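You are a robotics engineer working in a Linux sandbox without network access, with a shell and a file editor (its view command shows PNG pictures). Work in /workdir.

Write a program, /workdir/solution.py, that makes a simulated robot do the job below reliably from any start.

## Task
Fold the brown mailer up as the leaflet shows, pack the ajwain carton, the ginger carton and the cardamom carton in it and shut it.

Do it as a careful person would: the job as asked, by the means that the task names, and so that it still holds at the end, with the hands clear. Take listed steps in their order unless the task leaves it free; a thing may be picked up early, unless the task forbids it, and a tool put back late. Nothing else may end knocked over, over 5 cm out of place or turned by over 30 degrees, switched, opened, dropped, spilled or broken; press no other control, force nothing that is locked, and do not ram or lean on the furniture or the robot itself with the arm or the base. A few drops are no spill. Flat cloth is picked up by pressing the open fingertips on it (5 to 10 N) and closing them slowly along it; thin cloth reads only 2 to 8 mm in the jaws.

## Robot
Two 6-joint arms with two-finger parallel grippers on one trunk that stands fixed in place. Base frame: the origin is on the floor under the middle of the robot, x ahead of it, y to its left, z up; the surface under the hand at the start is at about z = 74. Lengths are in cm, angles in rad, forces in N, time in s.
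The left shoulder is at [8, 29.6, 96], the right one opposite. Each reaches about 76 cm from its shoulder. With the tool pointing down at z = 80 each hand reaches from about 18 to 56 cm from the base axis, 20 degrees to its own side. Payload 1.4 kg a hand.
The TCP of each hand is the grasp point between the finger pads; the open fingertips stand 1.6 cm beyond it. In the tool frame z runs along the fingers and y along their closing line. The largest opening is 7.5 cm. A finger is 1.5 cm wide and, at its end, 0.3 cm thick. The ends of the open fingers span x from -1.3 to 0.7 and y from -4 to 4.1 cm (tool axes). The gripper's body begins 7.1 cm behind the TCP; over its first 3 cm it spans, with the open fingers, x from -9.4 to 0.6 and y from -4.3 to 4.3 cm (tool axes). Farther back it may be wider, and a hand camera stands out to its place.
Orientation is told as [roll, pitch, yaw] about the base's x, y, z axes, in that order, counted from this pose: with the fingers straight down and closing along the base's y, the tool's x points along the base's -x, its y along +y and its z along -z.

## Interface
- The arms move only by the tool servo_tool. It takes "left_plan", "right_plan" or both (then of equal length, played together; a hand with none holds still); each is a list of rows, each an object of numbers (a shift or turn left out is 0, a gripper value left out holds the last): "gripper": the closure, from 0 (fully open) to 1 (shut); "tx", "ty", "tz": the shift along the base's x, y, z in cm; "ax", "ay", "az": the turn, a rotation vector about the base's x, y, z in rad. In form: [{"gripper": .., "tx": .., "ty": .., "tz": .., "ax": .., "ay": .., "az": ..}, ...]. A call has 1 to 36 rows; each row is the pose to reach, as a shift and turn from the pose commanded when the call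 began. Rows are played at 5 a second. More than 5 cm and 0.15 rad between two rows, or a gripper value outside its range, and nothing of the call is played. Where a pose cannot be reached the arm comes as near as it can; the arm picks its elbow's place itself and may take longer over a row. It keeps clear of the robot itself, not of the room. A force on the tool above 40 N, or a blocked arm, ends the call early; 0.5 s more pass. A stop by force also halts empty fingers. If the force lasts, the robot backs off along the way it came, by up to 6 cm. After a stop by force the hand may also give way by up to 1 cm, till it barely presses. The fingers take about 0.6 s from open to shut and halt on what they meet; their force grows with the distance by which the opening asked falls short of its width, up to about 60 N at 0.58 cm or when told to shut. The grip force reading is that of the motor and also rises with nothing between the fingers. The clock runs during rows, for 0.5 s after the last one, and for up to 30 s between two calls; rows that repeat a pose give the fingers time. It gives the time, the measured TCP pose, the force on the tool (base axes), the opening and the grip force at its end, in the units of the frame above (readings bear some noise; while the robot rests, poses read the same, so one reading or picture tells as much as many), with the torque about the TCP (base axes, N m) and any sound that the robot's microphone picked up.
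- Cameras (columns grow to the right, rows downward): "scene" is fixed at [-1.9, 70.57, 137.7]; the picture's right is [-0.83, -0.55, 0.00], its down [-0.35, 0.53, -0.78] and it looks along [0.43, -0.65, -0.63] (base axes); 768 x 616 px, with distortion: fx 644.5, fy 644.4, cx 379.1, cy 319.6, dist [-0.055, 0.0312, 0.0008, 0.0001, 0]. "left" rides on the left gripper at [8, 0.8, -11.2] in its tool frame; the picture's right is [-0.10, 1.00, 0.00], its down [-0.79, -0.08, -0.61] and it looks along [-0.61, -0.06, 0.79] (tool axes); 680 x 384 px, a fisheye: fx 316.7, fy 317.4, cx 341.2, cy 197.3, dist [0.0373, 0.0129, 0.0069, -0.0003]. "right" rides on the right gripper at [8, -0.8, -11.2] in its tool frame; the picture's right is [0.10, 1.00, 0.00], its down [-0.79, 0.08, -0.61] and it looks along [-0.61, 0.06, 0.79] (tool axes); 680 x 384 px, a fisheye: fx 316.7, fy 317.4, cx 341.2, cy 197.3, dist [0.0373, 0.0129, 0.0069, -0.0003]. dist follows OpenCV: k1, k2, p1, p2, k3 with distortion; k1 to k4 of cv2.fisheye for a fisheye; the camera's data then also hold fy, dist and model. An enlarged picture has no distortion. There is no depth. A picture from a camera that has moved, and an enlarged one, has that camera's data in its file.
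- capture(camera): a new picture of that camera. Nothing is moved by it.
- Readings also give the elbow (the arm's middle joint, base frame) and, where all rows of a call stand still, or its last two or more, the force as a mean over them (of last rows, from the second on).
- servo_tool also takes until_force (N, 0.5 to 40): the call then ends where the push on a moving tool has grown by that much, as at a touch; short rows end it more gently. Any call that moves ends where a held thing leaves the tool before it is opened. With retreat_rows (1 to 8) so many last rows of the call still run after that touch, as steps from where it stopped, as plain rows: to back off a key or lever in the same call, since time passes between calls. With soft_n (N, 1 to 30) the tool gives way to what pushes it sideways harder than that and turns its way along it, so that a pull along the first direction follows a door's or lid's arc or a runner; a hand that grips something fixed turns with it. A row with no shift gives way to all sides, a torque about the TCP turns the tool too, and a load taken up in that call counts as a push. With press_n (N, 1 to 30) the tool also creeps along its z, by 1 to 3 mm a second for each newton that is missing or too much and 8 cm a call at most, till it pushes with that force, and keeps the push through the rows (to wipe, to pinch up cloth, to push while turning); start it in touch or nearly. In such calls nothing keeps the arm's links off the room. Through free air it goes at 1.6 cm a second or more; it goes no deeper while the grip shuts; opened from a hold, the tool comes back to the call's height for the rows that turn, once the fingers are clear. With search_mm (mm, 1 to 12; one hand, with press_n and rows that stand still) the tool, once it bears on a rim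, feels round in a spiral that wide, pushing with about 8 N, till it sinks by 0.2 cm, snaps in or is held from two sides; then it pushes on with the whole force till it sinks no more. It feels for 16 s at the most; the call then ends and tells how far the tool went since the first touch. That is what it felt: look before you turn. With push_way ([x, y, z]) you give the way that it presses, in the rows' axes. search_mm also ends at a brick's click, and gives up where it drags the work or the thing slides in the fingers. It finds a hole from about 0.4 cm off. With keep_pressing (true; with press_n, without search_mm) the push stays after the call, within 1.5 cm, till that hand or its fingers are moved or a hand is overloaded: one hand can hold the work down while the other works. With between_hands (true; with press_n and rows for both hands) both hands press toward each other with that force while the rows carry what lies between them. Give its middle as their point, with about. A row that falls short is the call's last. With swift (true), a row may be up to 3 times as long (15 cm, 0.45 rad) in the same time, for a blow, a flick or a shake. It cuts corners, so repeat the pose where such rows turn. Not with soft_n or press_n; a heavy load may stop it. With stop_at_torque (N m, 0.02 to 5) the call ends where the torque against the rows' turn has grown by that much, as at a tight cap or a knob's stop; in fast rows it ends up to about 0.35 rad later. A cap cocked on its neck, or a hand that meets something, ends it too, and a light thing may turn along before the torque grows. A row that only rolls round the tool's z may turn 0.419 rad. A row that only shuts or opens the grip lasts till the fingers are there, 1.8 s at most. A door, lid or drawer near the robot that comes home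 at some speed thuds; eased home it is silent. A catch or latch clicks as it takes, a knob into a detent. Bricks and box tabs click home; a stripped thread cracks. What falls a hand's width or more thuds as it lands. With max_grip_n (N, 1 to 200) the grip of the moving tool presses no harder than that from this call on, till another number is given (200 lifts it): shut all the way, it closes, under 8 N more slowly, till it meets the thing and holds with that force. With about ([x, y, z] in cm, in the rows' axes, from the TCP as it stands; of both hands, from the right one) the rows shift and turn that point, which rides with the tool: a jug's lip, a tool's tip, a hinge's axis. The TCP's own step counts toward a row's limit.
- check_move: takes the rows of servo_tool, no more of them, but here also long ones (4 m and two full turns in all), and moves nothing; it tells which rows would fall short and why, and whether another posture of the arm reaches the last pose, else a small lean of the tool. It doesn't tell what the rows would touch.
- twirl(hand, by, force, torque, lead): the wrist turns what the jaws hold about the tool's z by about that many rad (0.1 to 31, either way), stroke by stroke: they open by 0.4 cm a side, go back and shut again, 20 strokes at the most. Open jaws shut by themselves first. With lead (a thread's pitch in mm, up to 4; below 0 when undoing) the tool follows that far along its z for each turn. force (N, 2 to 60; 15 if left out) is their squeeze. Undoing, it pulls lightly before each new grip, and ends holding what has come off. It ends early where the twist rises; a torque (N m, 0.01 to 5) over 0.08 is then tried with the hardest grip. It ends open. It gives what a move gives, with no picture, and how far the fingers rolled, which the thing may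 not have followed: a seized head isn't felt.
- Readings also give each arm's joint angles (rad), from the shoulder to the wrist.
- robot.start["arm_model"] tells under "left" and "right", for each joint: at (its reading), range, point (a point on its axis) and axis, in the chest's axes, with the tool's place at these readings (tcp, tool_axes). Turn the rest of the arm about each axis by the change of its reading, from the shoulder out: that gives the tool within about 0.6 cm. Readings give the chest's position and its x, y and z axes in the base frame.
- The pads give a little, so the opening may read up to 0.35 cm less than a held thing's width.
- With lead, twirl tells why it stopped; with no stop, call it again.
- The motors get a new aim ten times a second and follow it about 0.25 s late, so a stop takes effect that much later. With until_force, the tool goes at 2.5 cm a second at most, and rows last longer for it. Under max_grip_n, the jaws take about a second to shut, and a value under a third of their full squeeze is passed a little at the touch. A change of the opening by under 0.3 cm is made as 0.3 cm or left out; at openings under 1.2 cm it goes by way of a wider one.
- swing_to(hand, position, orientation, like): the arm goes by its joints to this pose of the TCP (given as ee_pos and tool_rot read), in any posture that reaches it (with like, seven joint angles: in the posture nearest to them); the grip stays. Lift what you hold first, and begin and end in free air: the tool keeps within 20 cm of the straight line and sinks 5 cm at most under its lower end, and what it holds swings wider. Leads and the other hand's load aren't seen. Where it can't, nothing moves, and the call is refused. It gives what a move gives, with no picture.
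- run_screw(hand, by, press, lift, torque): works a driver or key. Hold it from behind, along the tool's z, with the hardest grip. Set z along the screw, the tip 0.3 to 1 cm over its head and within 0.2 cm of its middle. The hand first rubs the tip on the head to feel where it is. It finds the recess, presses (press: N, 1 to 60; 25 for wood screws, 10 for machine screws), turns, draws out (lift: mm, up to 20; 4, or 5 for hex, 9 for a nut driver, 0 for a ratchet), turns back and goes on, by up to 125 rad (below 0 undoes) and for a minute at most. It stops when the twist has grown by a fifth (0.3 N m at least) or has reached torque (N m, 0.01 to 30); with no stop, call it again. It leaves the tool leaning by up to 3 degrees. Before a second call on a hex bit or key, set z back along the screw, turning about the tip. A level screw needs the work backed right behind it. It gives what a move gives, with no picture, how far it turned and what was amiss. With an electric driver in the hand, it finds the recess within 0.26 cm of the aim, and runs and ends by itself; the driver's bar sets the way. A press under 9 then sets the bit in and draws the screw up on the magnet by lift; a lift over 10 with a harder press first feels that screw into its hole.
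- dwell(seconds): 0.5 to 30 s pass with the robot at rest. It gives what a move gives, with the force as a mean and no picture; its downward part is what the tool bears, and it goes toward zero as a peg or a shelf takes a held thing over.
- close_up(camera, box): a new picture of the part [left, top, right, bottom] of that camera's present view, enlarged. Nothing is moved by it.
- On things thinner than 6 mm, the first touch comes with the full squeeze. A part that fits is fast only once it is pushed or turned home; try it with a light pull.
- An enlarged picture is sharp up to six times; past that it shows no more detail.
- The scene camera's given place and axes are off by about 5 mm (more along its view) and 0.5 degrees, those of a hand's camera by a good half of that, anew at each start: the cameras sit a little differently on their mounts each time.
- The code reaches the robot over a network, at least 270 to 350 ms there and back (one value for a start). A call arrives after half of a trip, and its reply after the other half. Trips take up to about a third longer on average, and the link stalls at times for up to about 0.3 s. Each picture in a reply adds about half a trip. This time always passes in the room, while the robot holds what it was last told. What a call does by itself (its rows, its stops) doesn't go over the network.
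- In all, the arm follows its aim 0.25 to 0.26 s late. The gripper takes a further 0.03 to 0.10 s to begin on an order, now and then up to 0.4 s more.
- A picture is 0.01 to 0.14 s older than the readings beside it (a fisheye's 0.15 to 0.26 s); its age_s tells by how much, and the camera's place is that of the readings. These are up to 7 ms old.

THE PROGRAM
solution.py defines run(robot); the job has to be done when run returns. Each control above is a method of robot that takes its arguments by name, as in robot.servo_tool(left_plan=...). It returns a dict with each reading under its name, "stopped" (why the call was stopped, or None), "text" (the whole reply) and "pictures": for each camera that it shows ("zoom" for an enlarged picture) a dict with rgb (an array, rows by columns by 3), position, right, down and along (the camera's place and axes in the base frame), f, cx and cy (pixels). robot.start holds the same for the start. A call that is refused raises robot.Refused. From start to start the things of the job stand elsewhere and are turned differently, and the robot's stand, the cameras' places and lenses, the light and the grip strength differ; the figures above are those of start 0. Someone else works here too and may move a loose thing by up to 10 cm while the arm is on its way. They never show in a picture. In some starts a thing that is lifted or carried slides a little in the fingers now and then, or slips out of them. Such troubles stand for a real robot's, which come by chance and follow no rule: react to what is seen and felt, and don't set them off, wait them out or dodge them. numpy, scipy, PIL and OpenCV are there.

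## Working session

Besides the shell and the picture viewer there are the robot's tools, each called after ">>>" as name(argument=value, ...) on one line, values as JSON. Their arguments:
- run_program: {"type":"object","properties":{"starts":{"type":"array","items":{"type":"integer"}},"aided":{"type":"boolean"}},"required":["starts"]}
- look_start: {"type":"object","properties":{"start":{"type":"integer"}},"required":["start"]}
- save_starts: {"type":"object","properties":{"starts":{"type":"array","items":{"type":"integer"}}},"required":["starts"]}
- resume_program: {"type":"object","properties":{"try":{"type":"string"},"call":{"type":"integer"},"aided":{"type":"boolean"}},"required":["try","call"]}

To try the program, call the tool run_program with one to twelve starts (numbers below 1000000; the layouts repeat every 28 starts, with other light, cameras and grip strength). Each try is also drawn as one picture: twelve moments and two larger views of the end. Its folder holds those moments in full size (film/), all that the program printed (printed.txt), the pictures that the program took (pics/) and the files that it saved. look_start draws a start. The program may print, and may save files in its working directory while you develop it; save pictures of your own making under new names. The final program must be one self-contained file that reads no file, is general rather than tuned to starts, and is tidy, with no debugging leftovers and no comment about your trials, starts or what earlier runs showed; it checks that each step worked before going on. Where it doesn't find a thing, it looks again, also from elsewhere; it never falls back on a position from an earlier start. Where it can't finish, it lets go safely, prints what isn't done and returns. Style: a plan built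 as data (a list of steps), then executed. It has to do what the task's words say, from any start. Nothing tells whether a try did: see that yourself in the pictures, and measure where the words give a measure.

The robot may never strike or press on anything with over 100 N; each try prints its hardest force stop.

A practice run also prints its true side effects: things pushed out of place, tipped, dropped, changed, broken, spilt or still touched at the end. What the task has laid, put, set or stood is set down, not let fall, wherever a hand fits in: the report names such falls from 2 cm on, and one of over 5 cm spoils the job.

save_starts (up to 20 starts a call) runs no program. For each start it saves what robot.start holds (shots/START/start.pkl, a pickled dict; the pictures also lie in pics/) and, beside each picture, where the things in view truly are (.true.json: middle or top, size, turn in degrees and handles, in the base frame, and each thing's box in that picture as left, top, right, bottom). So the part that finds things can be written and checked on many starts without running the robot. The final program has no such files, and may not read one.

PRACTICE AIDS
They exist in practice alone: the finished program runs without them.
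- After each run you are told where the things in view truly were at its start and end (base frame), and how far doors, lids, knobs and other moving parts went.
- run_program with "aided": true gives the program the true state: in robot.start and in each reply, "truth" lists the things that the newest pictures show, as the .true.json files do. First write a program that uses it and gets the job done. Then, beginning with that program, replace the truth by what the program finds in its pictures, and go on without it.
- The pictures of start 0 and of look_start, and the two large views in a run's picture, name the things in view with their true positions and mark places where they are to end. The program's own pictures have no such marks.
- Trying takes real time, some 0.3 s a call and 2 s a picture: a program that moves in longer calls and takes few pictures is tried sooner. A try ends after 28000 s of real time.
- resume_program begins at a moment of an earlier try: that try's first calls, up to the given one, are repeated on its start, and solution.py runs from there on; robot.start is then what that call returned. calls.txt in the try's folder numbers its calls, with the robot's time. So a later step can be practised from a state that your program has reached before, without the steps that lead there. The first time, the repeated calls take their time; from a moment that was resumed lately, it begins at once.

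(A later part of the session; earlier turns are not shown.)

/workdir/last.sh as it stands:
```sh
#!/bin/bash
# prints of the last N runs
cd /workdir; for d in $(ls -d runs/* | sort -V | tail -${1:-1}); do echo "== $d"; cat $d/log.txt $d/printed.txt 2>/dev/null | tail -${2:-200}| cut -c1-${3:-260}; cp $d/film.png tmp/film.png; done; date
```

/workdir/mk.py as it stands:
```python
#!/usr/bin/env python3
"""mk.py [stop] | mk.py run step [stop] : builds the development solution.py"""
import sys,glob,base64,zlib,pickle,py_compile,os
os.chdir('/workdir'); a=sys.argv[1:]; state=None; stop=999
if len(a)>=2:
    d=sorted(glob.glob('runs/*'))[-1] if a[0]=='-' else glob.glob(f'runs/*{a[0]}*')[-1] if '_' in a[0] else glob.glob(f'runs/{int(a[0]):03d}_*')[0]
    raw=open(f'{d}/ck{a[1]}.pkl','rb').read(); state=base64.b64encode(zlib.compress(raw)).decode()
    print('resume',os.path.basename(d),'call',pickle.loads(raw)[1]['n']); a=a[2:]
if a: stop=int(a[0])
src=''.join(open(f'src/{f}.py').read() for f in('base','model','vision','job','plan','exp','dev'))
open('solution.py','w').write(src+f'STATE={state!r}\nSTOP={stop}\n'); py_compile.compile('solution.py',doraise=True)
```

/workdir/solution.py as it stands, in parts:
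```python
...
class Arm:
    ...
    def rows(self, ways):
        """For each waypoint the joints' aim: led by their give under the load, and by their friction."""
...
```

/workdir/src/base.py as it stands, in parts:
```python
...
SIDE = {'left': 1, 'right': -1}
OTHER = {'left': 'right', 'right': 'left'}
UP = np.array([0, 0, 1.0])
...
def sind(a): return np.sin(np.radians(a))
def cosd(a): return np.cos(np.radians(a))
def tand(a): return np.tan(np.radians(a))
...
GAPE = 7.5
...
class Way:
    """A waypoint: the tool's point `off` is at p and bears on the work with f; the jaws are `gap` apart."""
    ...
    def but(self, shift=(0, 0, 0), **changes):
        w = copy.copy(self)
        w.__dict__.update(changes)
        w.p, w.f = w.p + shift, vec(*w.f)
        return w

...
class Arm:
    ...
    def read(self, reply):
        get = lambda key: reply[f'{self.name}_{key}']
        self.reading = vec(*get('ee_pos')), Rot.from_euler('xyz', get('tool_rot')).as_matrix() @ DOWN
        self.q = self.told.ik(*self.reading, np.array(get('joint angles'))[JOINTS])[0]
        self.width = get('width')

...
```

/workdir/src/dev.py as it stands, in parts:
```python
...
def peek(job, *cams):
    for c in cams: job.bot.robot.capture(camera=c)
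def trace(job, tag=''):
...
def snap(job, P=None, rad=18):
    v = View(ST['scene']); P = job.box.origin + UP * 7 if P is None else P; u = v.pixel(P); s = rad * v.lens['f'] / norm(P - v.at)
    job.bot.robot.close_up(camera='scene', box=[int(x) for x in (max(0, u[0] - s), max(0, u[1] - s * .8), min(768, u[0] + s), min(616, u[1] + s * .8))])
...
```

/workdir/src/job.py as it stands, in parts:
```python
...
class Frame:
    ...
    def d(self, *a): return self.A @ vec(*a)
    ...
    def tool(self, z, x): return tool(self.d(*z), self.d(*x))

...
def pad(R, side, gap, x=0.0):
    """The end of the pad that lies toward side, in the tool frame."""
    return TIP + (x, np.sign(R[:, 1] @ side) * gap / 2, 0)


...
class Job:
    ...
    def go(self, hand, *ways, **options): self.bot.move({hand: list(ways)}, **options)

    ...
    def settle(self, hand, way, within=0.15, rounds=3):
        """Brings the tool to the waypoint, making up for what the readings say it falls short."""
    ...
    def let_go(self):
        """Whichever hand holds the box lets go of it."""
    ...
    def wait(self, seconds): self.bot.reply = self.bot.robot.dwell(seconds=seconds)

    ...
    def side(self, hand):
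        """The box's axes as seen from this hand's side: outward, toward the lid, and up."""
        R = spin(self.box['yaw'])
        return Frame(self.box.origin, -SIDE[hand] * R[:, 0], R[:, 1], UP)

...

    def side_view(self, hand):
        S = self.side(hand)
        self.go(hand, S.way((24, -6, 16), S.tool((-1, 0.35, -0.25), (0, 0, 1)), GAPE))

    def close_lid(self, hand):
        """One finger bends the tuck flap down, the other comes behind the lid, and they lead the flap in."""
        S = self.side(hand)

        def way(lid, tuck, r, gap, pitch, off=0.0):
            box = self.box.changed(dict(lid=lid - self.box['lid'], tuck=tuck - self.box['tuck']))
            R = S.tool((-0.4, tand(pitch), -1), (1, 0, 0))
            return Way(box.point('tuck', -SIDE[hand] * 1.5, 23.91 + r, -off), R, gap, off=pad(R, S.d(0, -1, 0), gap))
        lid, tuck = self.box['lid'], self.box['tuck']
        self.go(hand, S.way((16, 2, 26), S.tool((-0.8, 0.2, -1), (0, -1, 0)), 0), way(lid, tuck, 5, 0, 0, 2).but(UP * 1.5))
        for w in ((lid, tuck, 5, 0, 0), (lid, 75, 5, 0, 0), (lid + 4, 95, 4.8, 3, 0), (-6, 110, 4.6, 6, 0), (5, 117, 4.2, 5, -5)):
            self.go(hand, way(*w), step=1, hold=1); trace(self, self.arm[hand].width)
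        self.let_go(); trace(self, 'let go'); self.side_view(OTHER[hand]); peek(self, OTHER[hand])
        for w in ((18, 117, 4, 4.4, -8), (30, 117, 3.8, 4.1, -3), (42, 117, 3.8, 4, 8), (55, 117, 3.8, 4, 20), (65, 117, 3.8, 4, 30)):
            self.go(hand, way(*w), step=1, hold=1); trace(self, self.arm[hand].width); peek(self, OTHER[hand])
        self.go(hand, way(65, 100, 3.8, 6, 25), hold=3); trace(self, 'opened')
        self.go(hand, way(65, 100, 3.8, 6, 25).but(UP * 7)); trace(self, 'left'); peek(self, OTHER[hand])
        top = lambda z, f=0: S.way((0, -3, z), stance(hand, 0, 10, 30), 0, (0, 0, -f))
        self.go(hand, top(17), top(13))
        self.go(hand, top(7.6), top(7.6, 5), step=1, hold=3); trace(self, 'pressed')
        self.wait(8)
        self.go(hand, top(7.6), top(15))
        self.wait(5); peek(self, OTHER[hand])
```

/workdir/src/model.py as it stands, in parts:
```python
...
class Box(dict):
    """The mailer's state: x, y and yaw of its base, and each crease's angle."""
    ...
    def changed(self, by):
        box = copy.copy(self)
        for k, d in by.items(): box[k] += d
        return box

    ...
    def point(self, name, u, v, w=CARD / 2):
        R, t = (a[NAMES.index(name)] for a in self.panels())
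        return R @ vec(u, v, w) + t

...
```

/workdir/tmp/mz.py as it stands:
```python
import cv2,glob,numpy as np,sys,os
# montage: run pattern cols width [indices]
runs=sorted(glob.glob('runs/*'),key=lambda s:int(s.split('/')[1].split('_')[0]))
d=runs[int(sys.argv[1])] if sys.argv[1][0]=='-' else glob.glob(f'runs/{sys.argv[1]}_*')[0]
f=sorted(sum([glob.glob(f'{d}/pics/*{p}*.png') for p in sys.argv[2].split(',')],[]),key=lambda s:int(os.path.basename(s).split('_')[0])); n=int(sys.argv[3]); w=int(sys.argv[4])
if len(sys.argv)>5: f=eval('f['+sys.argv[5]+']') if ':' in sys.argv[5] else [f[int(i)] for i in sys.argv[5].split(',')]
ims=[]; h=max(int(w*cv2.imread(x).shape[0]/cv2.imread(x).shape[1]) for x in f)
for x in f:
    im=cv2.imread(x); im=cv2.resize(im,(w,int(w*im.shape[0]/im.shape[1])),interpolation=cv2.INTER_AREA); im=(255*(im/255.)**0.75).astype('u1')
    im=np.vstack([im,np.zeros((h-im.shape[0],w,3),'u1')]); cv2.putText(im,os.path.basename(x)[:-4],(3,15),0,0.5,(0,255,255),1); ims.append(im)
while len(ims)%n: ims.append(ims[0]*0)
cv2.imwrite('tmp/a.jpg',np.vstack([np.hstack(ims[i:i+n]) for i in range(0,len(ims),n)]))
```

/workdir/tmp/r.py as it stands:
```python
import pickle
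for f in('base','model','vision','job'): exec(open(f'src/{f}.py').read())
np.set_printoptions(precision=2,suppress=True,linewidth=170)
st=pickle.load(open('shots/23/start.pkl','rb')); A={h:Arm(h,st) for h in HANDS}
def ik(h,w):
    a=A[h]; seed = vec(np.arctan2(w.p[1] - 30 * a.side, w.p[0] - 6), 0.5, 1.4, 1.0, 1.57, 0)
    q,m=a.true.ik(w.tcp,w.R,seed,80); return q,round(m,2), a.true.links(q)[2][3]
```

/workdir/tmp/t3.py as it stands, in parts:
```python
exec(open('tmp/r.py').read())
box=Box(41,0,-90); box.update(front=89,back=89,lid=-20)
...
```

View /workdir/tmp/a.jpg

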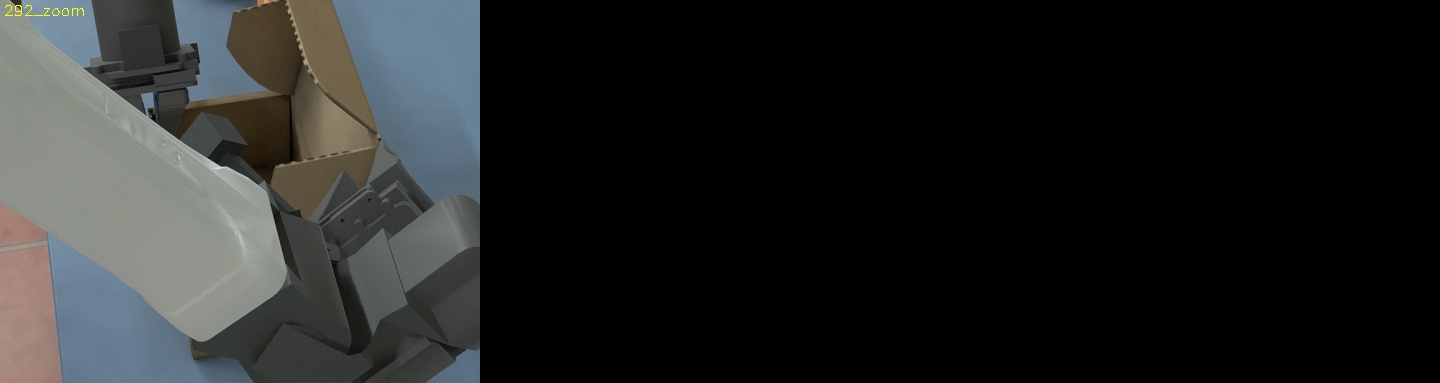

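```bash
cd /workdir; cat > tmp/t4.py <<'E'
exec(open('tmp/r.py').read())
import sys
for X in (40,37):
 box=Box(X,0.6,-90); box.update(front=89,back=90,lid=-14,tuck=53)
 hand='right'
 j=Job.__new__(Job); j.box=box; S=j.side(hand)
 for inward in (0.4,0.7):
  for cam in ((1,0,0),(1,-0.5,0),(-1,0,0)):
    print(X,inward,cam,end=' ')
    for lid,tuck,r,gap,pitch,off in ((-14,53,5,0,0,3),(-14,75,5,0,0,0),(-6,110,4.6,6,0,0),(18,117,4,4.4,-8,0),(42,117,3.8,4,8,0),(65,117,3.8,4,30,0)):
        b=box.changed(dict(lid=lid+14,tuck=tuck-53)); R=S.tool((-inward,tand(pitch),-1),cam)
        q,m,_=ik(hand,Way(b.point('tuck',1.5,23.91+r,-off),R,gap,off=pad(R,S.d(0,-1,0),gap)))
        print(f'[{m:.1f} j3 {q[2]:.1f} j4 {q[3]:.1f} j6 {q[5]:.1f}]',end='')
    print()
E
python3 tmp/t4.py
```

```text
40 0.4 (1, 0, 0) [1.7 j3 0.0 j4 1.5 j6 -1.0][0.0 j3 0.9 j4 1.3 j6 -0.9][0.0 j3 0.9 j4 1.2 j6 -0.9][0.0 j3 1.1 j4 1.2 j6 -0.9][0.0 j3 1.7 j4 0.7 j6 -0.8][0.0 j3 2.1 j4 0.1 j6 -0.8]
40 0.4 (1, -0.5, 0) [3.1 j3 0.6 j4 1.4 j6 -0.5][0.0 j3 0.7 j4 1.4 j6 -0.5][0.0 j3 0.9 j4 1.2 j6 -0.5][0.0 j3 1.0 j4 1.2 j6 -0.5][0.0 j3 1.7 j4 0.7 j6 -0.4][0.0 j3 2.1 j4 0.1 j6 -0.4]
40 0.4 (-1, 0, 0) [0.0 j3 0.9 j4 1.4 j6 2.0][0.0 j3 1.3 j4 1.1 j6 2.1][0.0 j3 1.3 j4 1.0 j6 2.0][0.1 j3 1.4 j4 1.0 j6 2.1][1.4 j3 1.9 j4 0.5 j6 2.1][1.9 j3 2.4 j4 -0.1 j6 2.1]
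40 0.7 (1, 0, 0) [0.0 j3 0.7 j4 1.3 j6 -1.0][0.0 j3 1.2 j4 1.0 j6 -1.0][0.0 j3 1.2 j4 0.9 j6 -1.0][0.0 j3 1.4 j4 0.9 j6 -0.9][0.0 j3 1.9 j4 0.4 j6 -0.9][0.0 j3 2.3 j4 -0.2 j6 -0.9]
40 0.7 (1, -0.5, 0) [0.3 j3 0.3 j4 1.5 j6 -0.5][0.0 j3 1.1 j4 1.1 j6 -0.4][0.0 j3 1.2 j4 0.9 j6 -0.5][0.0 j3 1.3 j4 1.0 j6 -0.5][0.0 j3 1.8 j4 0.4 j6 -0.4][0.0 j3 2.3 j4 -0.1 j6 -0.4]
40 0.7 (-1, 0, 0) [0.0 j3 1.2 j4 1.1 j6 2.0][0.0 j3 1.5 j4 0.9 j6 2.0][0.0 j3 1.5 j4 0.8 j6 2.0][0.0 j3 1.6 j4 0.8 j6 2.0][0.5 j3 2.1 j4 0.3 j6 2.1][0.3 j3 2.5 j4 -0.3 j6 2.1]
37 0.4 (1, 0, 0) [0.3 j3 0.5 j4 1.5 j6 -0.9][0.0 j3 1.1 j4 1.2 j6 -0.9][0.0 j3 1.2 j4 1.1 j6 -0.9][0.0 j3 1.3 j4 1.1 j6 -0.9][0.0 j3 1.8 j4 0.6 j6 -0.8][0.0 j3 2.2 j4 0.1 j6 -0.8]
37 0.4 (1, -0.5, 0) [1.4 j3 0.2 j4 1.5 j6 -0.5][0.0 j3 1.0 j4 1.2 j6 -0.4][0.0 j3 1.2 j4 1.1 j6 -0.5][0.0 j3 1.3 j4 1.1 j6 -0.4][0.0 j3 1.8 j4 0.6 j6 -0.4][0.0 j3 2.2 j4 0.1 j6 -0.4]
37 0.4 (-1, 0, 0) [0.0 j3 1.1 j4 1.3 j6 2.0][0.6 j3 1.5 j4 1.0 j6 2.1][0.2 j3 1.5 j4 0.9 j6 2.1][0.8 j3 1.6 j4 1.0 j6 2.1][2.3 j3 2.1 j4 0.5 j6 2.1][3.0 j3 2.5 j4 -0.1 j6 2.1]
37 0.7 (1, 0, 0) [0.0 j3 1.0 j4 1.2 j6 -1.0][0.0 j3 1.4 j4 0.9 j6 -0.9][0.0 j3 1.4 j4 0.9 j6 -0.9][0.0 j3 1.5 j4 0.8 j6 -0.9][0.0 j3 2.0 j4 0.4 j6 -0.8][0.0 j3 2.4 j4 -0.2 j6 -0.8]
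37 0.7 (1, -0.5, 0) [0.0 j3 0.8 j4 1.3 j6 -0.4][0.0 j3 1.3 j4 1.0 j6 -0.4][0.0 j3 1.4 j4 0.9 j6 -0.4][0.0 j3 1.5 j4 0.9 j6 -0.4][0.0 j3 2.0 j4 0.4 j6 -0.3][0.0 j3 2.4 j4 -0.2 j6 -0.4]
37 0.7 (-1, 0, 0) [0.0 j3 1.4 j4 1.0 j6 2.0][0.0 j3 1.7 j4 0.8 j6 2.1][0.0 j3 1.7 j4 0.7 j6 2.0][0.5 j3 1.8 j4 0.7 j6 2.1][1.4 j3 2.2 j4 0.2 j6 2.1][1.2 j3 2.6 j4 -0.4 j6 2.1]
```

```bash
cd /workdir; sed -i 's/R = S.tool((-0.4, tand(pitch), -1), (1, 0, 0))/R = S.tool((-0.75, tand(pitch), -1), (1, 0, 0))/; s/S.way((16, 2, 26), S.tool((-0.8, 0.2, -1), (0, -1, 0)), 0)/S.way((16, 4, 25), S.tool((-0.9, 0.1, -1), (1, -0.5, 0)), 0)/' src/job.py; ./mk.py 81 23
```

```text
resume 081_start23 call 231
```

>>> resume_program(try="081_start23", call=231, aided=true)

```text
start 23: the program ran to its end; ended at 608 s after 9 calls; force stops 0; side effects: mailer flap is still touched; picture: runs/082_start23/film.png
truly, at the start (base frame, cm): brown mailer middle [43.7, -6.1, 74.1], turned -81.0 degrees; ajwain carton middle [53.4, 18.2, 74.8], turned 136.0 degrees; brown mailer inside top [44.1, -6.0, 74.3], turned -81.0 degrees; ginger carton middle [44.7, 37.7, 74.8], turned 56.0 degrees; cardamom carton middle [42.5, -41.9, 74.8], turned -119.0 degrees; brown mailer left front ear middle [32.7, 4.3, 74.1], turned to -0.0 degrees (shut 90.0, open 0.0); brown mailer left inner wall middle [40.3, 15.1, 74.1], turned to 0.0 degrees (shut 90.0, open 0.0); brown mailer left wall top middle [40.9, 11.2, 74.1], turned to 0.0 degrees (shut 90.0, open 0.0); brown mailer left outer wall middle [41.6, 7.3, 74.1], turned to -0.0 degrees (shut 90.0, open 0.0); brown mailer front wall middle [34.6, -7.6, 74.1], turned to 0.0 degrees (shut 90.0, open 0.0); brown mailer right front ear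 middle [36.6, -19.4, 74.1], turned to -0.0 degrees (shut 90.0, open 0.0); brown mailer right outer wall middle [45.9, -19.4, 74.1], turned to -0.0 degrees (shut 90.0, open 0.0); brown mailer left back ear middle [50.8, 7.3, 74.1], turned to 0.0 degrees (shut 90.0, open 0.0); brown mailer right wall top middle [46.6, -23.3, 74.1], turned to 0.0 degrees (shut 90.0, open 0.0); brown mailer right inner wall middle [47.2, -27.2, 74.1], turned to 0.0 degrees (shut 90.0, open 0.0); brown mailer back wall middle [52.9, -4.6, 74.1], turned to -0.0 degrees (shut 90.0, open 0.0)
truly, at the end (base frame, cm): brown mailer middle [40.7, 2.5, 74.1], turned -95.0 degrees; ajwain carton middle [48.8, 29.3, 74.8], turned 79.0 degrees; ginger carton middle [45.0, 37.1, 74.8], turned 57.0 degrees; cardamom carton middle [42.5, -41.9, 74.8], turned -119.0 degrees; brown mailer tuck flap middle [39.5, 2.6, 91.5], turned to 77.4 degrees (shut 90.0, open 0.0); brown mailer lid middle [44.5, 2.2, 86.7], turned to 17.3 degrees (shut 90.0, open 0.0); brown mailer right lid wing middle [41.2, -6.1, 85.8], turned to 92.5 degrees (shut 90.0, open 0.0); brown mailer left lid wing middle [42.7, 10.9, 85.8], turned to 93.2 degrees (shut 90.0, open 0.0); brown mailer left wall top middle [41.5, 12.0, 81.5], turned to 89.0 degrees (shut 90.0, open 0.0); brown mailer left front ear middle [38.4, 12.3, 77.7], turned to 89.5 degrees (shut 90.0, open 0.0); brown mailer left outer wall middle [41.6, 12.3, 77.8], turned to 89.6 degrees (shut 90.0, open 0.0); brown mailer left inner wall middle [41.5, 11.6, 77.9], turned to 90.4 degrees (shut 90.0, open 0.0); brown mailer right wall top middle [39.9, -7.0, 81.5], turned to 89.6 degrees (shut 90.0, open 0.0); brown mailer front wall middle [35.0, 3.0, 77.8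], turned to 89.4 degrees (shut 90.0, open 0.0); brown mailer back wall middle [46.3, 2.0, 77.8], turned to 90.9 degrees (shut 90.0, open 0.0); brown mailer right inner wall middle [39.9, -6.6, 77.9], turned to 89.8 degrees (shut 90.0, open 0.0)
truly, parts that move: brown mailer left front ear turns from 90 (shut) to 0 (open) degrees: -0 at the start, -0 to 89.5 on the way, 89.5 at the end; brown mailer left inner wall turns from 90 (shut) to 0 (open) degrees: 0 at the start, 0 to 90.4 on the way, 90.4 at the end; brown mailer left wall top turns from 90 (shut) to 0 (open) degrees: 0 at the start, 0 to 89.1 on the way, 89 at the end; brown mailer left outer wall turns from 90 (shut) to 0 (open) degrees: -0 at the start, -0 to 89.6 on the way, 89.6 at the end; brown mailer front wall turns from 90 (shut) to 0 (open) degrees: 0 at the start, 0 to 89.8 on the way, 89.4 at the end; brown mailer right front ear turns from 90 (shut) to 0 (open) degrees: -0 at the start, -0 to -0 on the way, -0 at the end; brown mailer right outer wall turns from 90 (shut) to 0 (open) degrees: -0 at the start, -0 to 89.6 on the way, 89.6 at the end; brown mailer left back ear turns from 90 (shut) to 0 (open) degrees: 0 at the start, 0 to 0 on the way, 0 at the end
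```

```bash
cd /workdir; ./last.sh; python3 tmp/mz.py -1 left,zoom 3 480
```

```text
== runs/082_start23
[23] close_lid ['right'] call 231 t=591
  0.0 M-0.1,-0.1 y0 B=90 Lid=-12 Tk=56 |r 1.6,5.3,21.7 e0.1,0.1,-0.4 P0,-0,-0
  0.0 B=91 Lid=-6 Tk=59 |r 1.4,4.5,20.6 e-0.1,0.5,0 P0,-1,-1
  3.04 Lid=2 Tk=80 |r 1.4,2.9,19.4 e-0.1,0.1,0.6 P0,-0,-1
  6.04 Lid=3 Tk=88 |r 1.4,2.5,19.1 e-0.1,0.2,1.7 P-1,0,-5
  4.98 Tk=94 |r 1.3,2.4,18.9 e-0.2,1.2,2.7 P-2,-1,-6
  let go M-1.9,0.4 y-5 Lid=17 Tk=77 |l -12.1,-7.8,12.8 e-0.1,-0.3,-0.5 P-2,-1,6 |r -0.2,0.6,18.6 e-1.7,-0.6,2.3 P2,1,-7
FAIL Trouble('the left hand cannot reach [33. 17. 88.]')
  fail
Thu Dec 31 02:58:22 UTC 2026
```

View /workdir/tmp/a.jpg

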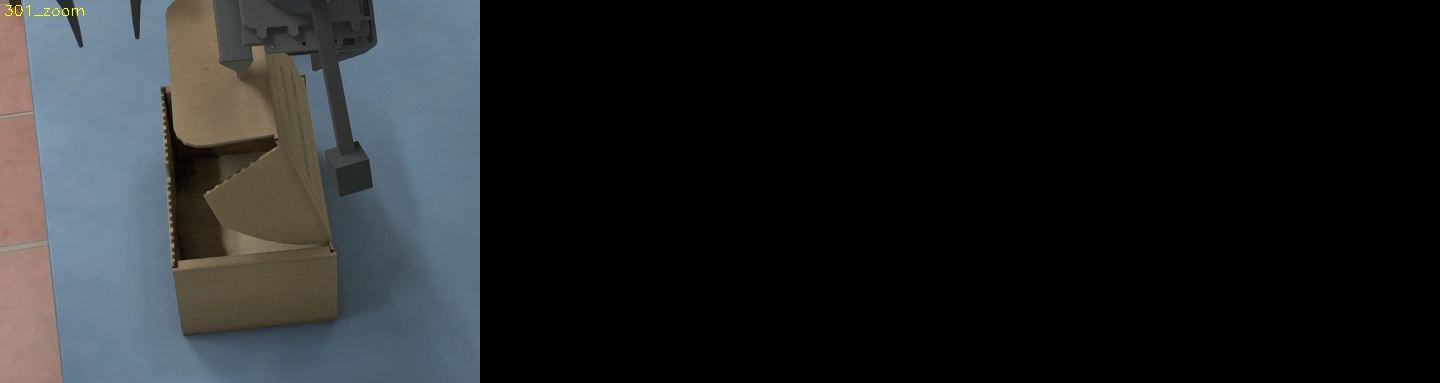

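```bash
cd /workdir; python3 - <<'E'
s=open('src/job.py').read()
i=s.index("    def side_view(self, hand):")
s=s[:i]+'''    def pin(self, hand):
        """This hand presses on the top of its side wall, clear of the lid's way."""
        if self.arm[hand].aim.f[2] < -10: return
        self.let_go()
        S = self.side(hand)
        way = lambda u, z, f=0: S.way((u, -3.6, z), S.tool((-1, 0.15, -1.1), (0, -1, 0)), 0, (0, 0, -f))
        self.go(hand, way(14, 13), way(9.4, 8.8), hold=1)
        self.settle(hand, way(9.4, 8.8))
        self.go(hand, way(9.4, 7.9), way(9.4, 7.9, 16), step=1, hold=1)
        trace(self, 'pinned')

    def close_lid(self, hand):
        """One finger bends the tuck flap down, the other comes behind the lid, and they lead the flap in."""
        S = self.side(hand)
        self.pin(OTHER[hand])

        def way(lid, tuck, r, gap, pitch, push=0.0, off=0.0):
            box = self.box.changed(dict(lid=lid - self.box['lid'], tuck=tuck - self.box['tuck']))
            R = S.tool((-0.75, tand(pitch), -1), (1, 0, 0))
            return Way(box.point('tuck', -SIDE[hand] * 1.5, 23.91 + r, -off), R, gap, push * S.d(0, sind(lid), -cosd(lid)), pad(R, S.d(0, -1, 0), gap))
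        lid, tuck = self.box['lid'], self.box['tuck']
        self.go(hand, S.way((16, 4, 25), S.tool((-0.9, 0.1, -1), (1, -0.5, 0)), 0), way(lid, tuck, 5.3, 0, 0, 0, 2).but(UP * 1.5))
        for w in ((lid, tuck, 5.3, 0, 0), (0, 62, 5.3, 0, 0, 1), (6, 85, 5.3, 0, 0, 2.5), (12, 105, 5.1, 6, 0, 3.5), (22, 116, 4.8, 6, 0, 4),
                  (35, 118, 4.6, 5.5, 5, 4), (48, 118, 4.4, 5.2, 17, 4), (58, 118, 4.3, 5, 27, 4), (66, 116, 4.2, 4.8, 33, 4)):
            self.go(hand, way(*w), step=1, hold=1); trace(self, self.arm[hand].width)
            if w[0] in (35, 58): peek(self, OTHER[hand]); snap(self)

        def press(lid, gap, pitch, push):
            box = self.box.changed(dict(lid=lid - self.box['lid']))
            R = S.tool((-0.75, tand(pitch), -1), (1, 0, 0))
            return Way(box.point('lid', -SIDE[hand] * 1.5, 20.5, 0), R, gap, (0, 0, -push), pad(R, S.d(0, 1, 0), gap))
        for w in ((68, 7, 28, 2), (78, 7.5, 15, 3), (90, 7.5, 10, 4), (90, 7.5, 10, 8)):
            self.go(hand, press(*w), step=1, hold=2); trace(self, 'press')
        self.wait(10)
        self.go(hand, press(90, 7.5, 10, 0), press(90, 7.5, 10, 0).but(UP * 7)); trace(self, 'left')
        self.wait(5); peek(self, OTHER[hand])
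'''
open('src/job.py','w').write(s)
E
./mk.py 81 23
```

```text
resume 081_start23 call 231
```

>>> resume_program(try="081_start23", call=231, aided=true)

```text
start 23: the program ran to its end; ended at 653 s after 30 calls; force stops 0; side effects: mailer left roll is still touched; mailer flap is still touched; picture: runs/083_start23/film.png
truly, at the start (base frame, cm): brown mailer middle [43.7, -6.1, 74.1], turned -81.0 degrees; ajwain carton middle [53.4, 18.2, 74.8], turned 136.0 degrees; brown mailer inside top [44.1, -6.0, 74.3], turned -81.0 degrees; ginger carton middle [44.7, 37.7, 74.8], turned 56.0 degrees; cardamom carton middle [42.5, -41.9, 74.8], turned -119.0 degrees; brown mailer left front ear middle [32.7, 4.3, 74.1], turned to -0.0 degrees (shut 90.0, open 0.0); brown mailer left inner wall middle [40.3, 15.1, 74.1], turned to 0.0 degrees (shut 90.0, open 0.0); brown mailer left wall top middle [40.9, 11.2, 74.1], turned to 0.0 degrees (shut 90.0, open 0.0); brown mailer left outer wall middle [41.6, 7.3, 74.1], turned to -0.0 degrees (shut 90.0, open 0.0); brown mailer front wall middle [34.6, -7.6, 74.1], turned to 0.0 degrees (shut 90.0, open 0.0); brown mailer right front ear middle [36.6, -19.4, 74.1], turned to -0.0 degrees (shut 90.0, open 0.0); brown mailer right outer wall middle [45.9, -19.4, 74.1], turned to -0.0 degrees (shut 90.0, open 0.0); brown mailer left back ear middle [50.8, 7.3, 74.1], turned to 0.0 degrees (shut 90.0, open 0.0); brown mailer right wall top middle [46.6, -23.3, 74.1], turned to 0.0 degrees (shut 90.0, open 0.0); brown mailer right inner wall middle [47.2, -27.2, 74.1], turned to 0.0 degrees (shut 90.0, open 0.0); brown mailer back wall middle [52.9, -4.6, 74.1], turned to -0.0 degrees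 (shut 90.0, open 0.0)
truly, at the end (base frame, cm): brown mailer middle [37.2, -0.5, 74.2], turned -106.0 degrees; ajwain carton middle [48.8, 29.3, 74.8], turned 79.0 degrees; brown mailer inside top [37.6, -0.6, 74.3], turned -106.0 degrees; ginger carton middle [45.0, 37.1, 74.8], turned 57.0 degrees; cardamom carton middle [42.5, -41.9, 74.8], turned -119.0 degrees; brown mailer left wall top middle [39.9, 8.6, 81.5], turned to 89.3 degrees (shut 90.0, open 0.0); brown mailer left front ear middle [36.9, 9.5, 77.7], turned to 89.6 degrees (shut 90.0, open 0.0); brown mailer left outer wall middle [40.0, 9.0, 77.8], turned to 89.9 degrees (shut 90.0, open 0.0); brown mailer left inner wall middle [39.8, 8.3, 77.9], turned to 90.3 degrees (shut 90.0, open 0.0); brown mailer right lid wing middle [38.4, -9.8, 87.2], turned to 92.4 degrees (shut 90.0, open 0.0); brown mailer lid middle [43.4, -2.3, 86.9], turned to -6.8 degrees (shut 90.0, open 0.0); brown mailer left lid wing middle [43.3, 6.7, 87.2], turned to 93.2 degrees (shut 90.0, open 0.0); brown mailer right wall top middle [34.5, -9.6, 81.5], turned to 89.6 degrees (shut 90.0, open 0.0); brown mailer tuck flap middle [42.0, -1.9, 94.7], turned to 51.1 degrees (shut 90.0, open 0.0); brown mailer front wall middle [31.8, 1.1, 77.8], turned to 89.4 degrees (shut 90.0, open 0.0); brown mailer right inner wall middle [34.6, -9.3, 77.9], turned to 89.8 degrees (shut 90.0, open 0.0)
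truly, parts that move: brown mailer left front ear turns from 90 (shut) to 0 (open) degrees: -0 at the start, -0 to 90 on the way, 89.6 at the end; brown mailer left inner wall turns from 90 (shut) to 0 (open) degrees: 0 at the start, 0 to 90.4 on the way, 90.3 at the end; brown mailer left wall top turns from 90 (shut) to 0 (open) degrees: 0 at the start, 0 to 89.3 on the way, 89.3 at the end; brown mailer left outer wall turns from 90 (shut) to 0 (open) degrees: -0 at the start, -0 to 90.3 on the way, 89.9 at the end; brown mailer front wall turns from 90 (shut) to 0 (open) degrees: 0 at the start, 0 to 89.7 on the way, 89.4 at the end; brown mailer right front ear turns from 90 (shut) to 0 (open) degrees: -0 at the start, -0 to -0 on the way, -0 at the end; brown mailer right outer wall turns from 90 (shut) to 0 (open) degrees: -0 at the start, -0 to 89.6 on the way, 89.6 at the end; brown mailer left back ear turns from 90 (shut) to 0 (open) degrees: 0 at the start, 0 to 90 on the way, 89.6 at the end
```

```bash
cd /workdir; ./last.sh; python3 tmp/mz.py -1 left,zoom 3 480
```

```text
== runs/083_start23
[23] close_lid ['right'] call 231 t=591
  pinned M0.0,-0.1 y0 |l -9.5,-3.8,7.7 e-0.1,-0.2,-0.2 P1,0,-16 |r 13.3,6.7,20.3 e0.3,-0.3,-0.7 P0,-4,-4
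  0.0 B=90 Lid=-12 Tk=55 |r 1.6,5.2,21.8 e0.1,0.1,-0.5 P1,-1,0
  0.0 B=91 Lid=5 Tk=62 |r 1.6,1.3,20.4 e0.1,0.2,-0.7 P1,-1,-0
  0.0 Lid=16 Tk=86 |r 1.6,-1.0,18.1 e0.1,-0.3,-0.4 P1,0,-2
  6.01 M-0.1,0.0 y0 B=88 Lid=-8 Tk=152 |r 1.6,-0.9,15.9 e0.1,0.3,-0.1 P-0,0,-3
  6.01 Lid=-6 Tk=163 |r 1.9,-1.7,13.2 e0.4,0.0,-0.9 P1,1,-1
  5.38 Lid=-4 Tk=155 |r 2.3,-2.5,11.1 e0.8,0.3,-1.4 P1,1,0
  5.38 Tk=142 |r 2.4,-3.1,9.7 e0.9,0.6,-0.9 P0,1,0 w5.38
  4.98 Tk=122 |r 2.5,-3.2,8.5 e1.0,0.8,-0.5 P0,0,1
  4.98 Lid=-2 |r 2.2,-3.1,7.7 e0.7,1.3,0 P1,-1,3 w4.98
  press M0.6,-1.4 y-8 |r 1.9,-0.7,10.5 e0.4,0.6,0.0 P0,-2,-2
  press M1.0,-2.6 y-14 F=88 B=89 |r 1.6,-1.1,9.0 e0.1,0.6,-0.2 P2,-4,1
  press |r 1.6,-0.8,8.0 e0.1,1.1,0.3 P0,-2,-3
  press M1.0,-2.6 y-14 tilt1 F=86 |r 1.5,-1.1,7.6 e0.0,0.8,0 P1,-2,-6
  left M1.1,-3.1 y-16 F=89 Lid=-7 Tk=51 |r 2.2,-2.3,13.4 e0.7,-0.4,-1.2 P1,-1,3
  end
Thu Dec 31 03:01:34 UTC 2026
```

View /workdir/tmp/a.jpg

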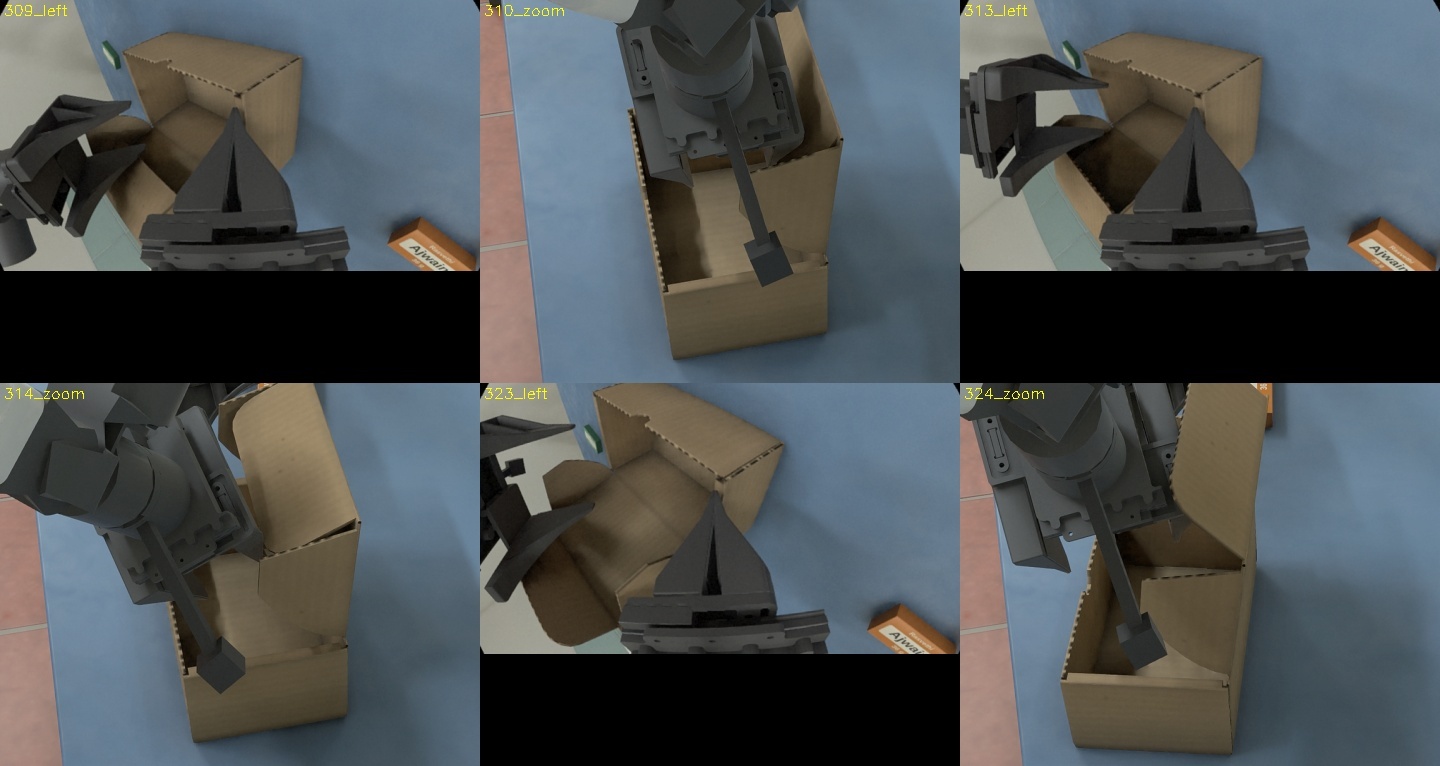

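```bash
cd /workdir; python3 - <<'E'
s=open('src/job.py').read()
i=s.index("    def close_lid(self, hand):")
s=s[:i]+'''    def close_lid(self, hand):
        """One finger bends the tuck flap down, the other comes behind the lid, and they lead the flap in."""
        S, lid, tuck = self.side(hand), self.box['lid'], self.box['tuck']
        posed = lambda a, b=tuck: self.box.changed(dict(lid=a - lid, tuck=b - tuck))
        pitched = lambda pitch: S.tool((-0.75, tand(pitch), -1), (1, 0, 0))

        def on_tuck(lid, tuck, r, gap, pitch, push=0.0, off=0.0):
            R = pitched(pitch)
            return Way(posed(lid, tuck).point('tuck', 0, 23.91 + r, -off), R, gap, push * S.d(0, sind(lid), -cosd(lid)),
                       pad(R, S.d(0, -1, 0), gap, 0.7))

        def on_lid(lid, gap, pitch, push=2.0):
            R = pitched(pitch)
            return Way(posed(lid).point('lid', 0, 20.1, 0), R, gap, -push * S.d(0, cosd(lid), sind(lid)), pad(R, S.d(0, 1, 0), gap, 0.7))
        self.pin(OTHER[hand])
        above = on_tuck(lid, tuck, 5.6, GAPE, 0, 0, 1.5).but(UP * 1.5)
        self.go(hand, S.way((16, 6, 25), S.tool((-0.9, 0.1, -1), (1, -0.5, 0)), GAPE), above)
        self.settle(hand, above)
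        for w in ((lid, tuck, 5.6, GAPE, 0), (0, 62, 5.4, GAPE, 0, 1), (8, 85, 5.2, GAPE, 0, 2.5), (12, 105, 5, 6.5, 0, 3.5), (18, 120, 4.7, 5, 0, 3)):
            self.go(hand, on_tuck(*w), step=1, hold=1); trace(self, self.arm[hand].width)
        for w in ((30, 4.2, 10), (45, 4.2, 25), (58, 4.2, 38), (68, 4.5, 30), (70, GAPE, 8), (90, GAPE, 5), (90, GAPE, 5, 8)):
            self.go(hand, on_lid(*w), step=1, hold=1); trace(self, self.arm[hand].width)
            if w[0] in (45, 68): peek(self, OTHER[hand]); snap(self)
        self.wait(10)
        self.go(hand, on_lid(90, GAPE, 5, 0), on_lid(90, GAPE, 5, 0).but(UP * 7)); trace(self, 'left')
        self.wait(5); peek(self, OTHER[hand])
'''
s=s.replace("way(9.4, 7.9, 16)","way(9.4, 7.9, 21)")
open('src/job.py','w').write(s)
E
./mk.py 81 23
```

```text
resume 081_start23 call 231
```

>>> resume_program(try="081_start23", call=231, aided=true)

```text
start 23: the program ran to its end; ended at 605 s after 8 calls; force stops 0; side effects: mailer left roll is still touched; picture: runs/084_start23/film.png
truly, at the start (base frame, cm): brown mailer middle [43.7, -6.1, 74.1], turned -81.0 degrees; ajwain carton middle [53.4, 18.2, 74.8], turned 136.0 degrees; brown mailer inside top [44.1, -6.0, 74.3], turned -81.0 degrees; ginger carton middle [44.7, 37.7, 74.8], turned 56.0 degrees; cardamom carton middle [42.5, -41.9, 74.8], turned -119.0 degrees; brown mailer left front ear middle [32.7, 4.3, 74.1], turned to -0.0 degrees (shut 90.0, open 0.0); brown mailer left inner wall middle [40.3, 15.1, 74.1], turned to 0.0 degrees (shut 90.0, open 0.0); brown mailer left wall top middle [40.9, 11.2, 74.1], turned to 0.0 degrees (shut 90.0, open 0.0); brown mailer left outer wall middle [41.6, 7.3, 74.1], turned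 to -0.0 degrees (shut 90.0, open 0.0); brown mailer front wall middle [34.6, -7.6, 74.1], turned to 0.0 degrees (shut 90.0, open 0.0); brown mailer right front ear middle [36.6, -19.4, 74.1], turned to -0.0 degrees (shut 90.0, open 0.0); brown mailer right outer wall middle [45.9, -19.4, 74.1], turned to -0.0 degrees (shut 90.0, open 0.0); brown mailer left back ear middle [50.8, 7.3, 74.1], turned to 0.0 degrees (shut 90.0, open 0.0); brown mailer right wall top middle [46.6, -23.3, 74.1], turned to 0.0 degrees (shut 90.0, open 0.0); brown mailer right inner wall middle [47.2, -27.2, 74.1], turned to 0.0 degrees (shut 90.0, open 0.0); brown mailer back wall middle [52.9, -4.6, 74.1], turned to -0.0 degrees (shut 90.0, open 0.0)
truly, at the end (base frame, cm): brown mailer middle [40.2, 0.6, 74.2], turned -90.0 degrees; ajwain carton middle [48.8, 29.3, 74.8], turned 79.0 degrees; brown mailer inside top [40.6, 0.6, 74.3], turned -90.0 degrees; ginger carton middle [45.0, 37.1, 74.8], turned 57.0 degrees; cardamom carton middle [42.5, -41.9, 74.8], turned -119.0 degrees; brown mailer left wall top middle [40.2, 10.1, 81.4], turned to 90.6 degrees (shut 90.0, open 0.0); brown mailer left front ear middle [37.1, 10.1, 77.7], turned to 90.0 degrees (shut 90.0, open 0.0); brown mailer left outer wall middle [40.2, 10.5, 77.8], turned to 90.3 degrees (shut 90.0, open 0.0); brown mailer left inner wall middle [40.2, 9.8, 77.8], turned to 89.8 degrees (shut 90.0, open 0.0); brown mailer left back ear middle [43.4, 10.1, 77.7], turned to 90.0 degrees (shut 90.0, open 0.0); brown mailer right lid wing middle [44.6, -7.9, 87.4], turned to 92.6 degrees (shut 90.0, open 0.0); brown mailer left lid wing middle [44.6, 9.2, 87.4], turned to 93.3 degrees (shut 90.0, open 0.0); brown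 mailer front wall middle [34.6, 0.6, 77.8], turned to 89.7 degrees (shut 90.0, open 0.0); brown mailer tuck flap middle [46.6, 0.7, 94.6], turned to 53.3 degrees (shut 90.0, open 0.0); brown mailer back wall middle [45.9, 0.7, 77.8], turned to 89.8 degrees (shut 90.0, open 0.0); brown mailer right wall top middle [40.3, -8.9, 81.5], turned to 89.7 degrees (shut 90.0, open 0.0)
truly, parts that move: brown mailer left front ear turns from 90 (shut) to 0 (open) degrees: -0 at the start, -0 to 90 on the way, 90 at the end; brown mailer left inner wall turns from 90 (shut) to 0 (open) degrees: 0 at the start, 0 to 90.4 on the way, 89.8 at the end; brown mailer left wall top turns from 90 (shut) to 0 (open) degrees: 0 at the start, 0 to 90.6 on the way, 90.6 at the end; brown mailer left outer wall turns from 90 (shut) to 0 (open) degrees: -0 at the start, -0 to 90.3 on the way, 90.3 at the end; brown mailer front wall turns from 90 (shut) to 0 (open) degrees: 0 at the start, 0 to 89.7 on the way, 89.7 at the end; brown mailer right front ear turns from 90 (shut) to 0 (open) degrees: -0 at the start, -0 to -0 on the way, -0 at the end; brown mailer right outer wall turns from 90 (shut) to 0 (open) degrees: -0 at the start, -0 to -0 on the way, -0 at the end; brown mailer left back ear turns from 90 (shut) to 0 (open) degrees: 0 at the start, 0 to 90 on the way, 90 at the end
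```

```bash
cd /workdir; ./last.sh; python3 tmp/mz.py -1 left,zoom 3 480
```

```text
== runs/084_start23
[23] close_lid ['right'] call 231 t=591
  pinned M0.0,-0.1 y0 lt=91 |l -9.4,-3.8,7.6 e0,-0.2,-0.3 P-0,-0,-21 |r 13.3,6.7,20.3 e0.3,-0.3,-0.7 P0,-4,-4
FAIL Trouble('the right hand cannot reach [46.  1. 99.]')
  fail
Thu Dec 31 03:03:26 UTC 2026
```

View /workdir/tmp/a.jpg

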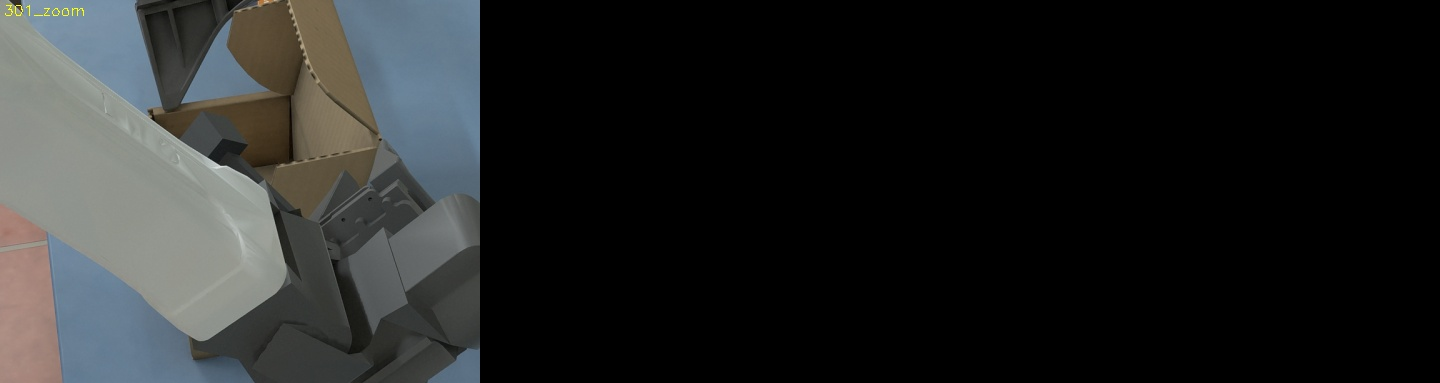

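```bash
cd /workdir; cat > dry.py <<'E'
#!/usr/bin/env python3
"""Runs the built solution.py against a perfect robot with no world: finds reach errors. dry.py [start]"""
import pickle, sys, os, numpy as np
src=open('/workdir/solution.py').read(); os.makedirs('/tmp/dry',exist_ok=True); os.chdir('/tmp/dry')
g={'__name__':'s'}; exec(compile(src,'solution.py','exec'),g)
st=pickle.load(open(f'/workdir/shots/{sys.argv[1] if len(sys.argv)>1 else 23}/start.pkl','rb'))
class R:
    class Refused(Exception): pass
    start=dict(st,text='')
    def __getattr__(s,n): return lambda **k: dict(text='',stopped=None)
worst={}
def play(self,rows,options):
    for h,part in rows.items():
        a=self.arm[h]
        for row in part:
            q=row[2]; m=np.abs(q-a.true.limits.T).min(0); j=int(m.argmin())
            if m[j]<worst.get((step[0],h),(0.15,))[0]: worst[step[0],h]=(round(float(m[j]),2),j+1,np.round(row[1].p))
        a.sent,a.aim,a.goal,a.loaded,a.lag=part[-1]; a.q=a.goal; a.width=max(a.aim.gap,0.3)
step=['']
def log(*a):
    if a and str(a[0]).startswith('['): step[0]=a[0].split(' call')[0]
    if a and a[0]=='FAIL': print(step[0],*a)
g['Bot'].play=play; g['log']=log; g['trace']=g['peek']=g['snap']=lambda *a,**k:None; g['Job'].look=lambda *a,**k:None
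g['run'](R())
for k,v in worst.items(): print(k,v)
print('dry done',step[0])
E
chmod +x dry.py; python3 - <<'E'
s=open('src/job.py').read()
s=s.replace("above = on_tuck(lid, tuck, 5.6, GAPE, 0, 0, 1.5).but(UP * 1.5)","above = on_tuck(lid, tuck, 5.6, 0, 0, 0, 1.5).but(UP * 1.0)")
s=s.replace("(1, -0.5, 0)), GAPE), above)","(1, -0.5, 0)), 0), above)")
s=s.replace("((lid, tuck, 5.6, GAPE, 0), (0, 62, 5.4, GAPE, 0, 1), (8, 85, 5.2, GAPE, 0, 2.5)","((lid, tuck, 5.6, 0, 0), (0, 62, 5.4, GAPE, 0, 1), (8, 85, 5.2, GAPE, 0, 2.5)")
s=s.replace("S.tool((-0.75, tand(pitch), -1), (1, 0, 0))","S.tool((-0.85, tand(pitch), -1), (1, 0, 0))")
open('src/job.py','w').write(s)
E
./mk.py 81 23; ./dry.py
```

```text
resume 081_start23 call 231
dry done [23] close_lid ['right']
```

>>> resume_program(try="081_start23", call=231, aided=true)

```text
start 23: the program ran to its end; ended at 654 s after 32 calls; force stops 0; side effects: mailer left roll is still touched; picture: runs/085_start23/film.png
truly, at the start (base frame, cm): brown mailer middle [43.7, -6.1, 74.1], turned -81.0 degrees; ajwain carton middle [53.4, 18.2, 74.8], turned 136.0 degrees; brown mailer inside top [44.1, -6.0, 74.3], turned -81.0 degrees; ginger carton middle [44.7, 37.7, 74.8], turned 56.0 degrees; cardamom carton middle [42.5, -41.9, 74.8], turned -119.0 degrees; brown mailer left front ear middle [32.7, 4.3, 74.1], turned to -0.0 degrees (shut 90.0, open 0.0); brown mailer left inner wall middle [40.3, 15.1, 74.1], turned to 0.0 degrees (shut 90.0, open 0.0); brown mailer left wall top middle [40.9, 11.2, 74.1], turned to 0.0 degrees (shut 90.0, open 0.0); brown mailer left outer wall middle [41.6, 7.3, 74.1], turned to -0.0 degrees (shut 90.0, open 0.0); brown mailer front wall middle [34.6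, -7.6, 74.1], turned to 0.0 degrees (shut 90.0, open 0.0); brown mailer right front ear middle [36.6, -19.4, 74.1], turned to -0.0 degrees (shut 90.0, open 0.0); brown mailer right outer wall middle [45.9, -19.4, 74.1], turned to -0.0 degrees (shut 90.0, open 0.0); brown mailer left back ear middle [50.8, 7.3, 74.1], turned to 0.0 degrees (shut 90.0, open 0.0); brown mailer right wall top middle [46.6, -23.3, 74.1], turned to 0.0 degrees (shut 90.0, open 0.0); brown mailer right inner wall middle [47.2, -27.2, 74.1], turned to 0.0 degrees (shut 90.0, open 0.0); brown mailer back wall middle [52.9, -4.6, 74.1], turned to -0.0 degrees (shut 90.0, open 0.0)
truly, at the end (base frame, cm): brown mailer middle [39.9, 0.5, 74.2], turned -92.0 degrees; ajwain carton middle [48.8, 29.3, 74.8], turned 79.0 degrees; ginger carton middle [45.0, 37.1, 74.8], turned 57.0 degrees; cardamom carton middle [42.5, -41.9, 74.8], turned -119.0 degrees; brown mailer left wall top middle [40.2, 9.9, 81.4], turned to 94.3 degrees (shut 90.0, open 0.0); brown mailer left front ear middle [37.0, 10.1, 77.7], turned to 90.0 degrees (shut 90.0, open 0.0); brown mailer left lid wing middle [40.4, 9.0, 78.5], turned to 93.3 degrees (shut 90.0, open 0.0); brown mailer left outer wall middle [40.2, 10.3, 77.8], turned to 90.3 degrees (shut 90.0, open 0.0); brown mailer left inner wall middle [40.2, 9.7, 77.8], turned to 86.0 degrees (shut 90.0, open 0.0); brown mailer lid middle [40.0, 0.5, 81.2], turned to 91.3 degrees (shut 90.0, open 0.0); brown mailer front wall middle [34.3, 0.7, 77.8], turned to 89.3 degrees (shut 90.0, open 0.0); brown mailer tuck flap middle [34.6, 0.7, 77.7], turned to 88.4 degrees (shut 90.0, open 0.0); brown mailer right wall top middle [39.7, -9.0, 81.5], turned to 89.6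 degrees (shut 90.0, open 0.0); brown mailer right lid wing middle [39.9, -8.1, 78.5], turned to 92.5 degrees (shut 90.0, open 0.0); brown mailer right front ear middle [36.5, -8.9, 77.7], turned to 89.5 degrees (shut 90.0, open 0.0); brown mailer right inner wall middle [39.7, -8.6, 77.9], turned to 89.8 degrees (shut 90.0, open 0.0)
truly, parts that move: brown mailer left front ear turns from 90 (shut) to 0 (open) degrees: -0 at the start, -0 to 90 on the way, 90 at the end; brown mailer left inner wall turns from 90 (shut) to 0 (open) degrees: 0 at the start, 0 to 90.4 on the way, 86 at the end; brown mailer left wall top turns from 90 (shut) to 0 (open) degrees: 0 at the start, 0 to 94.3 on the way, 94.3 at the end; brown mailer left outer wall turns from 90 (shut) to 0 (open) degrees: -0 at the start, -0 to 90.3 on the way, 90.3 at the end; brown mailer front wall turns from 90 (shut) to 0 (open) degrees: 0 at the start, 0 to 89.7 on the way, 89.3 at the end; brown mailer right front ear turns from 90 (shut) to 0 (open) degrees: -0 at the start, -0 to 89.5 on the way, 89.5 at the end; brown mailer right outer wall turns from 90 (shut) to 0 (open) degrees: -0 at the start, -0 to -0 on the way, -0 at the end; brown mailer left back ear turns from 90 (shut) to 0 (open) degrees: 0 at the start, 0 to 90 on the way, 90 at the end
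```

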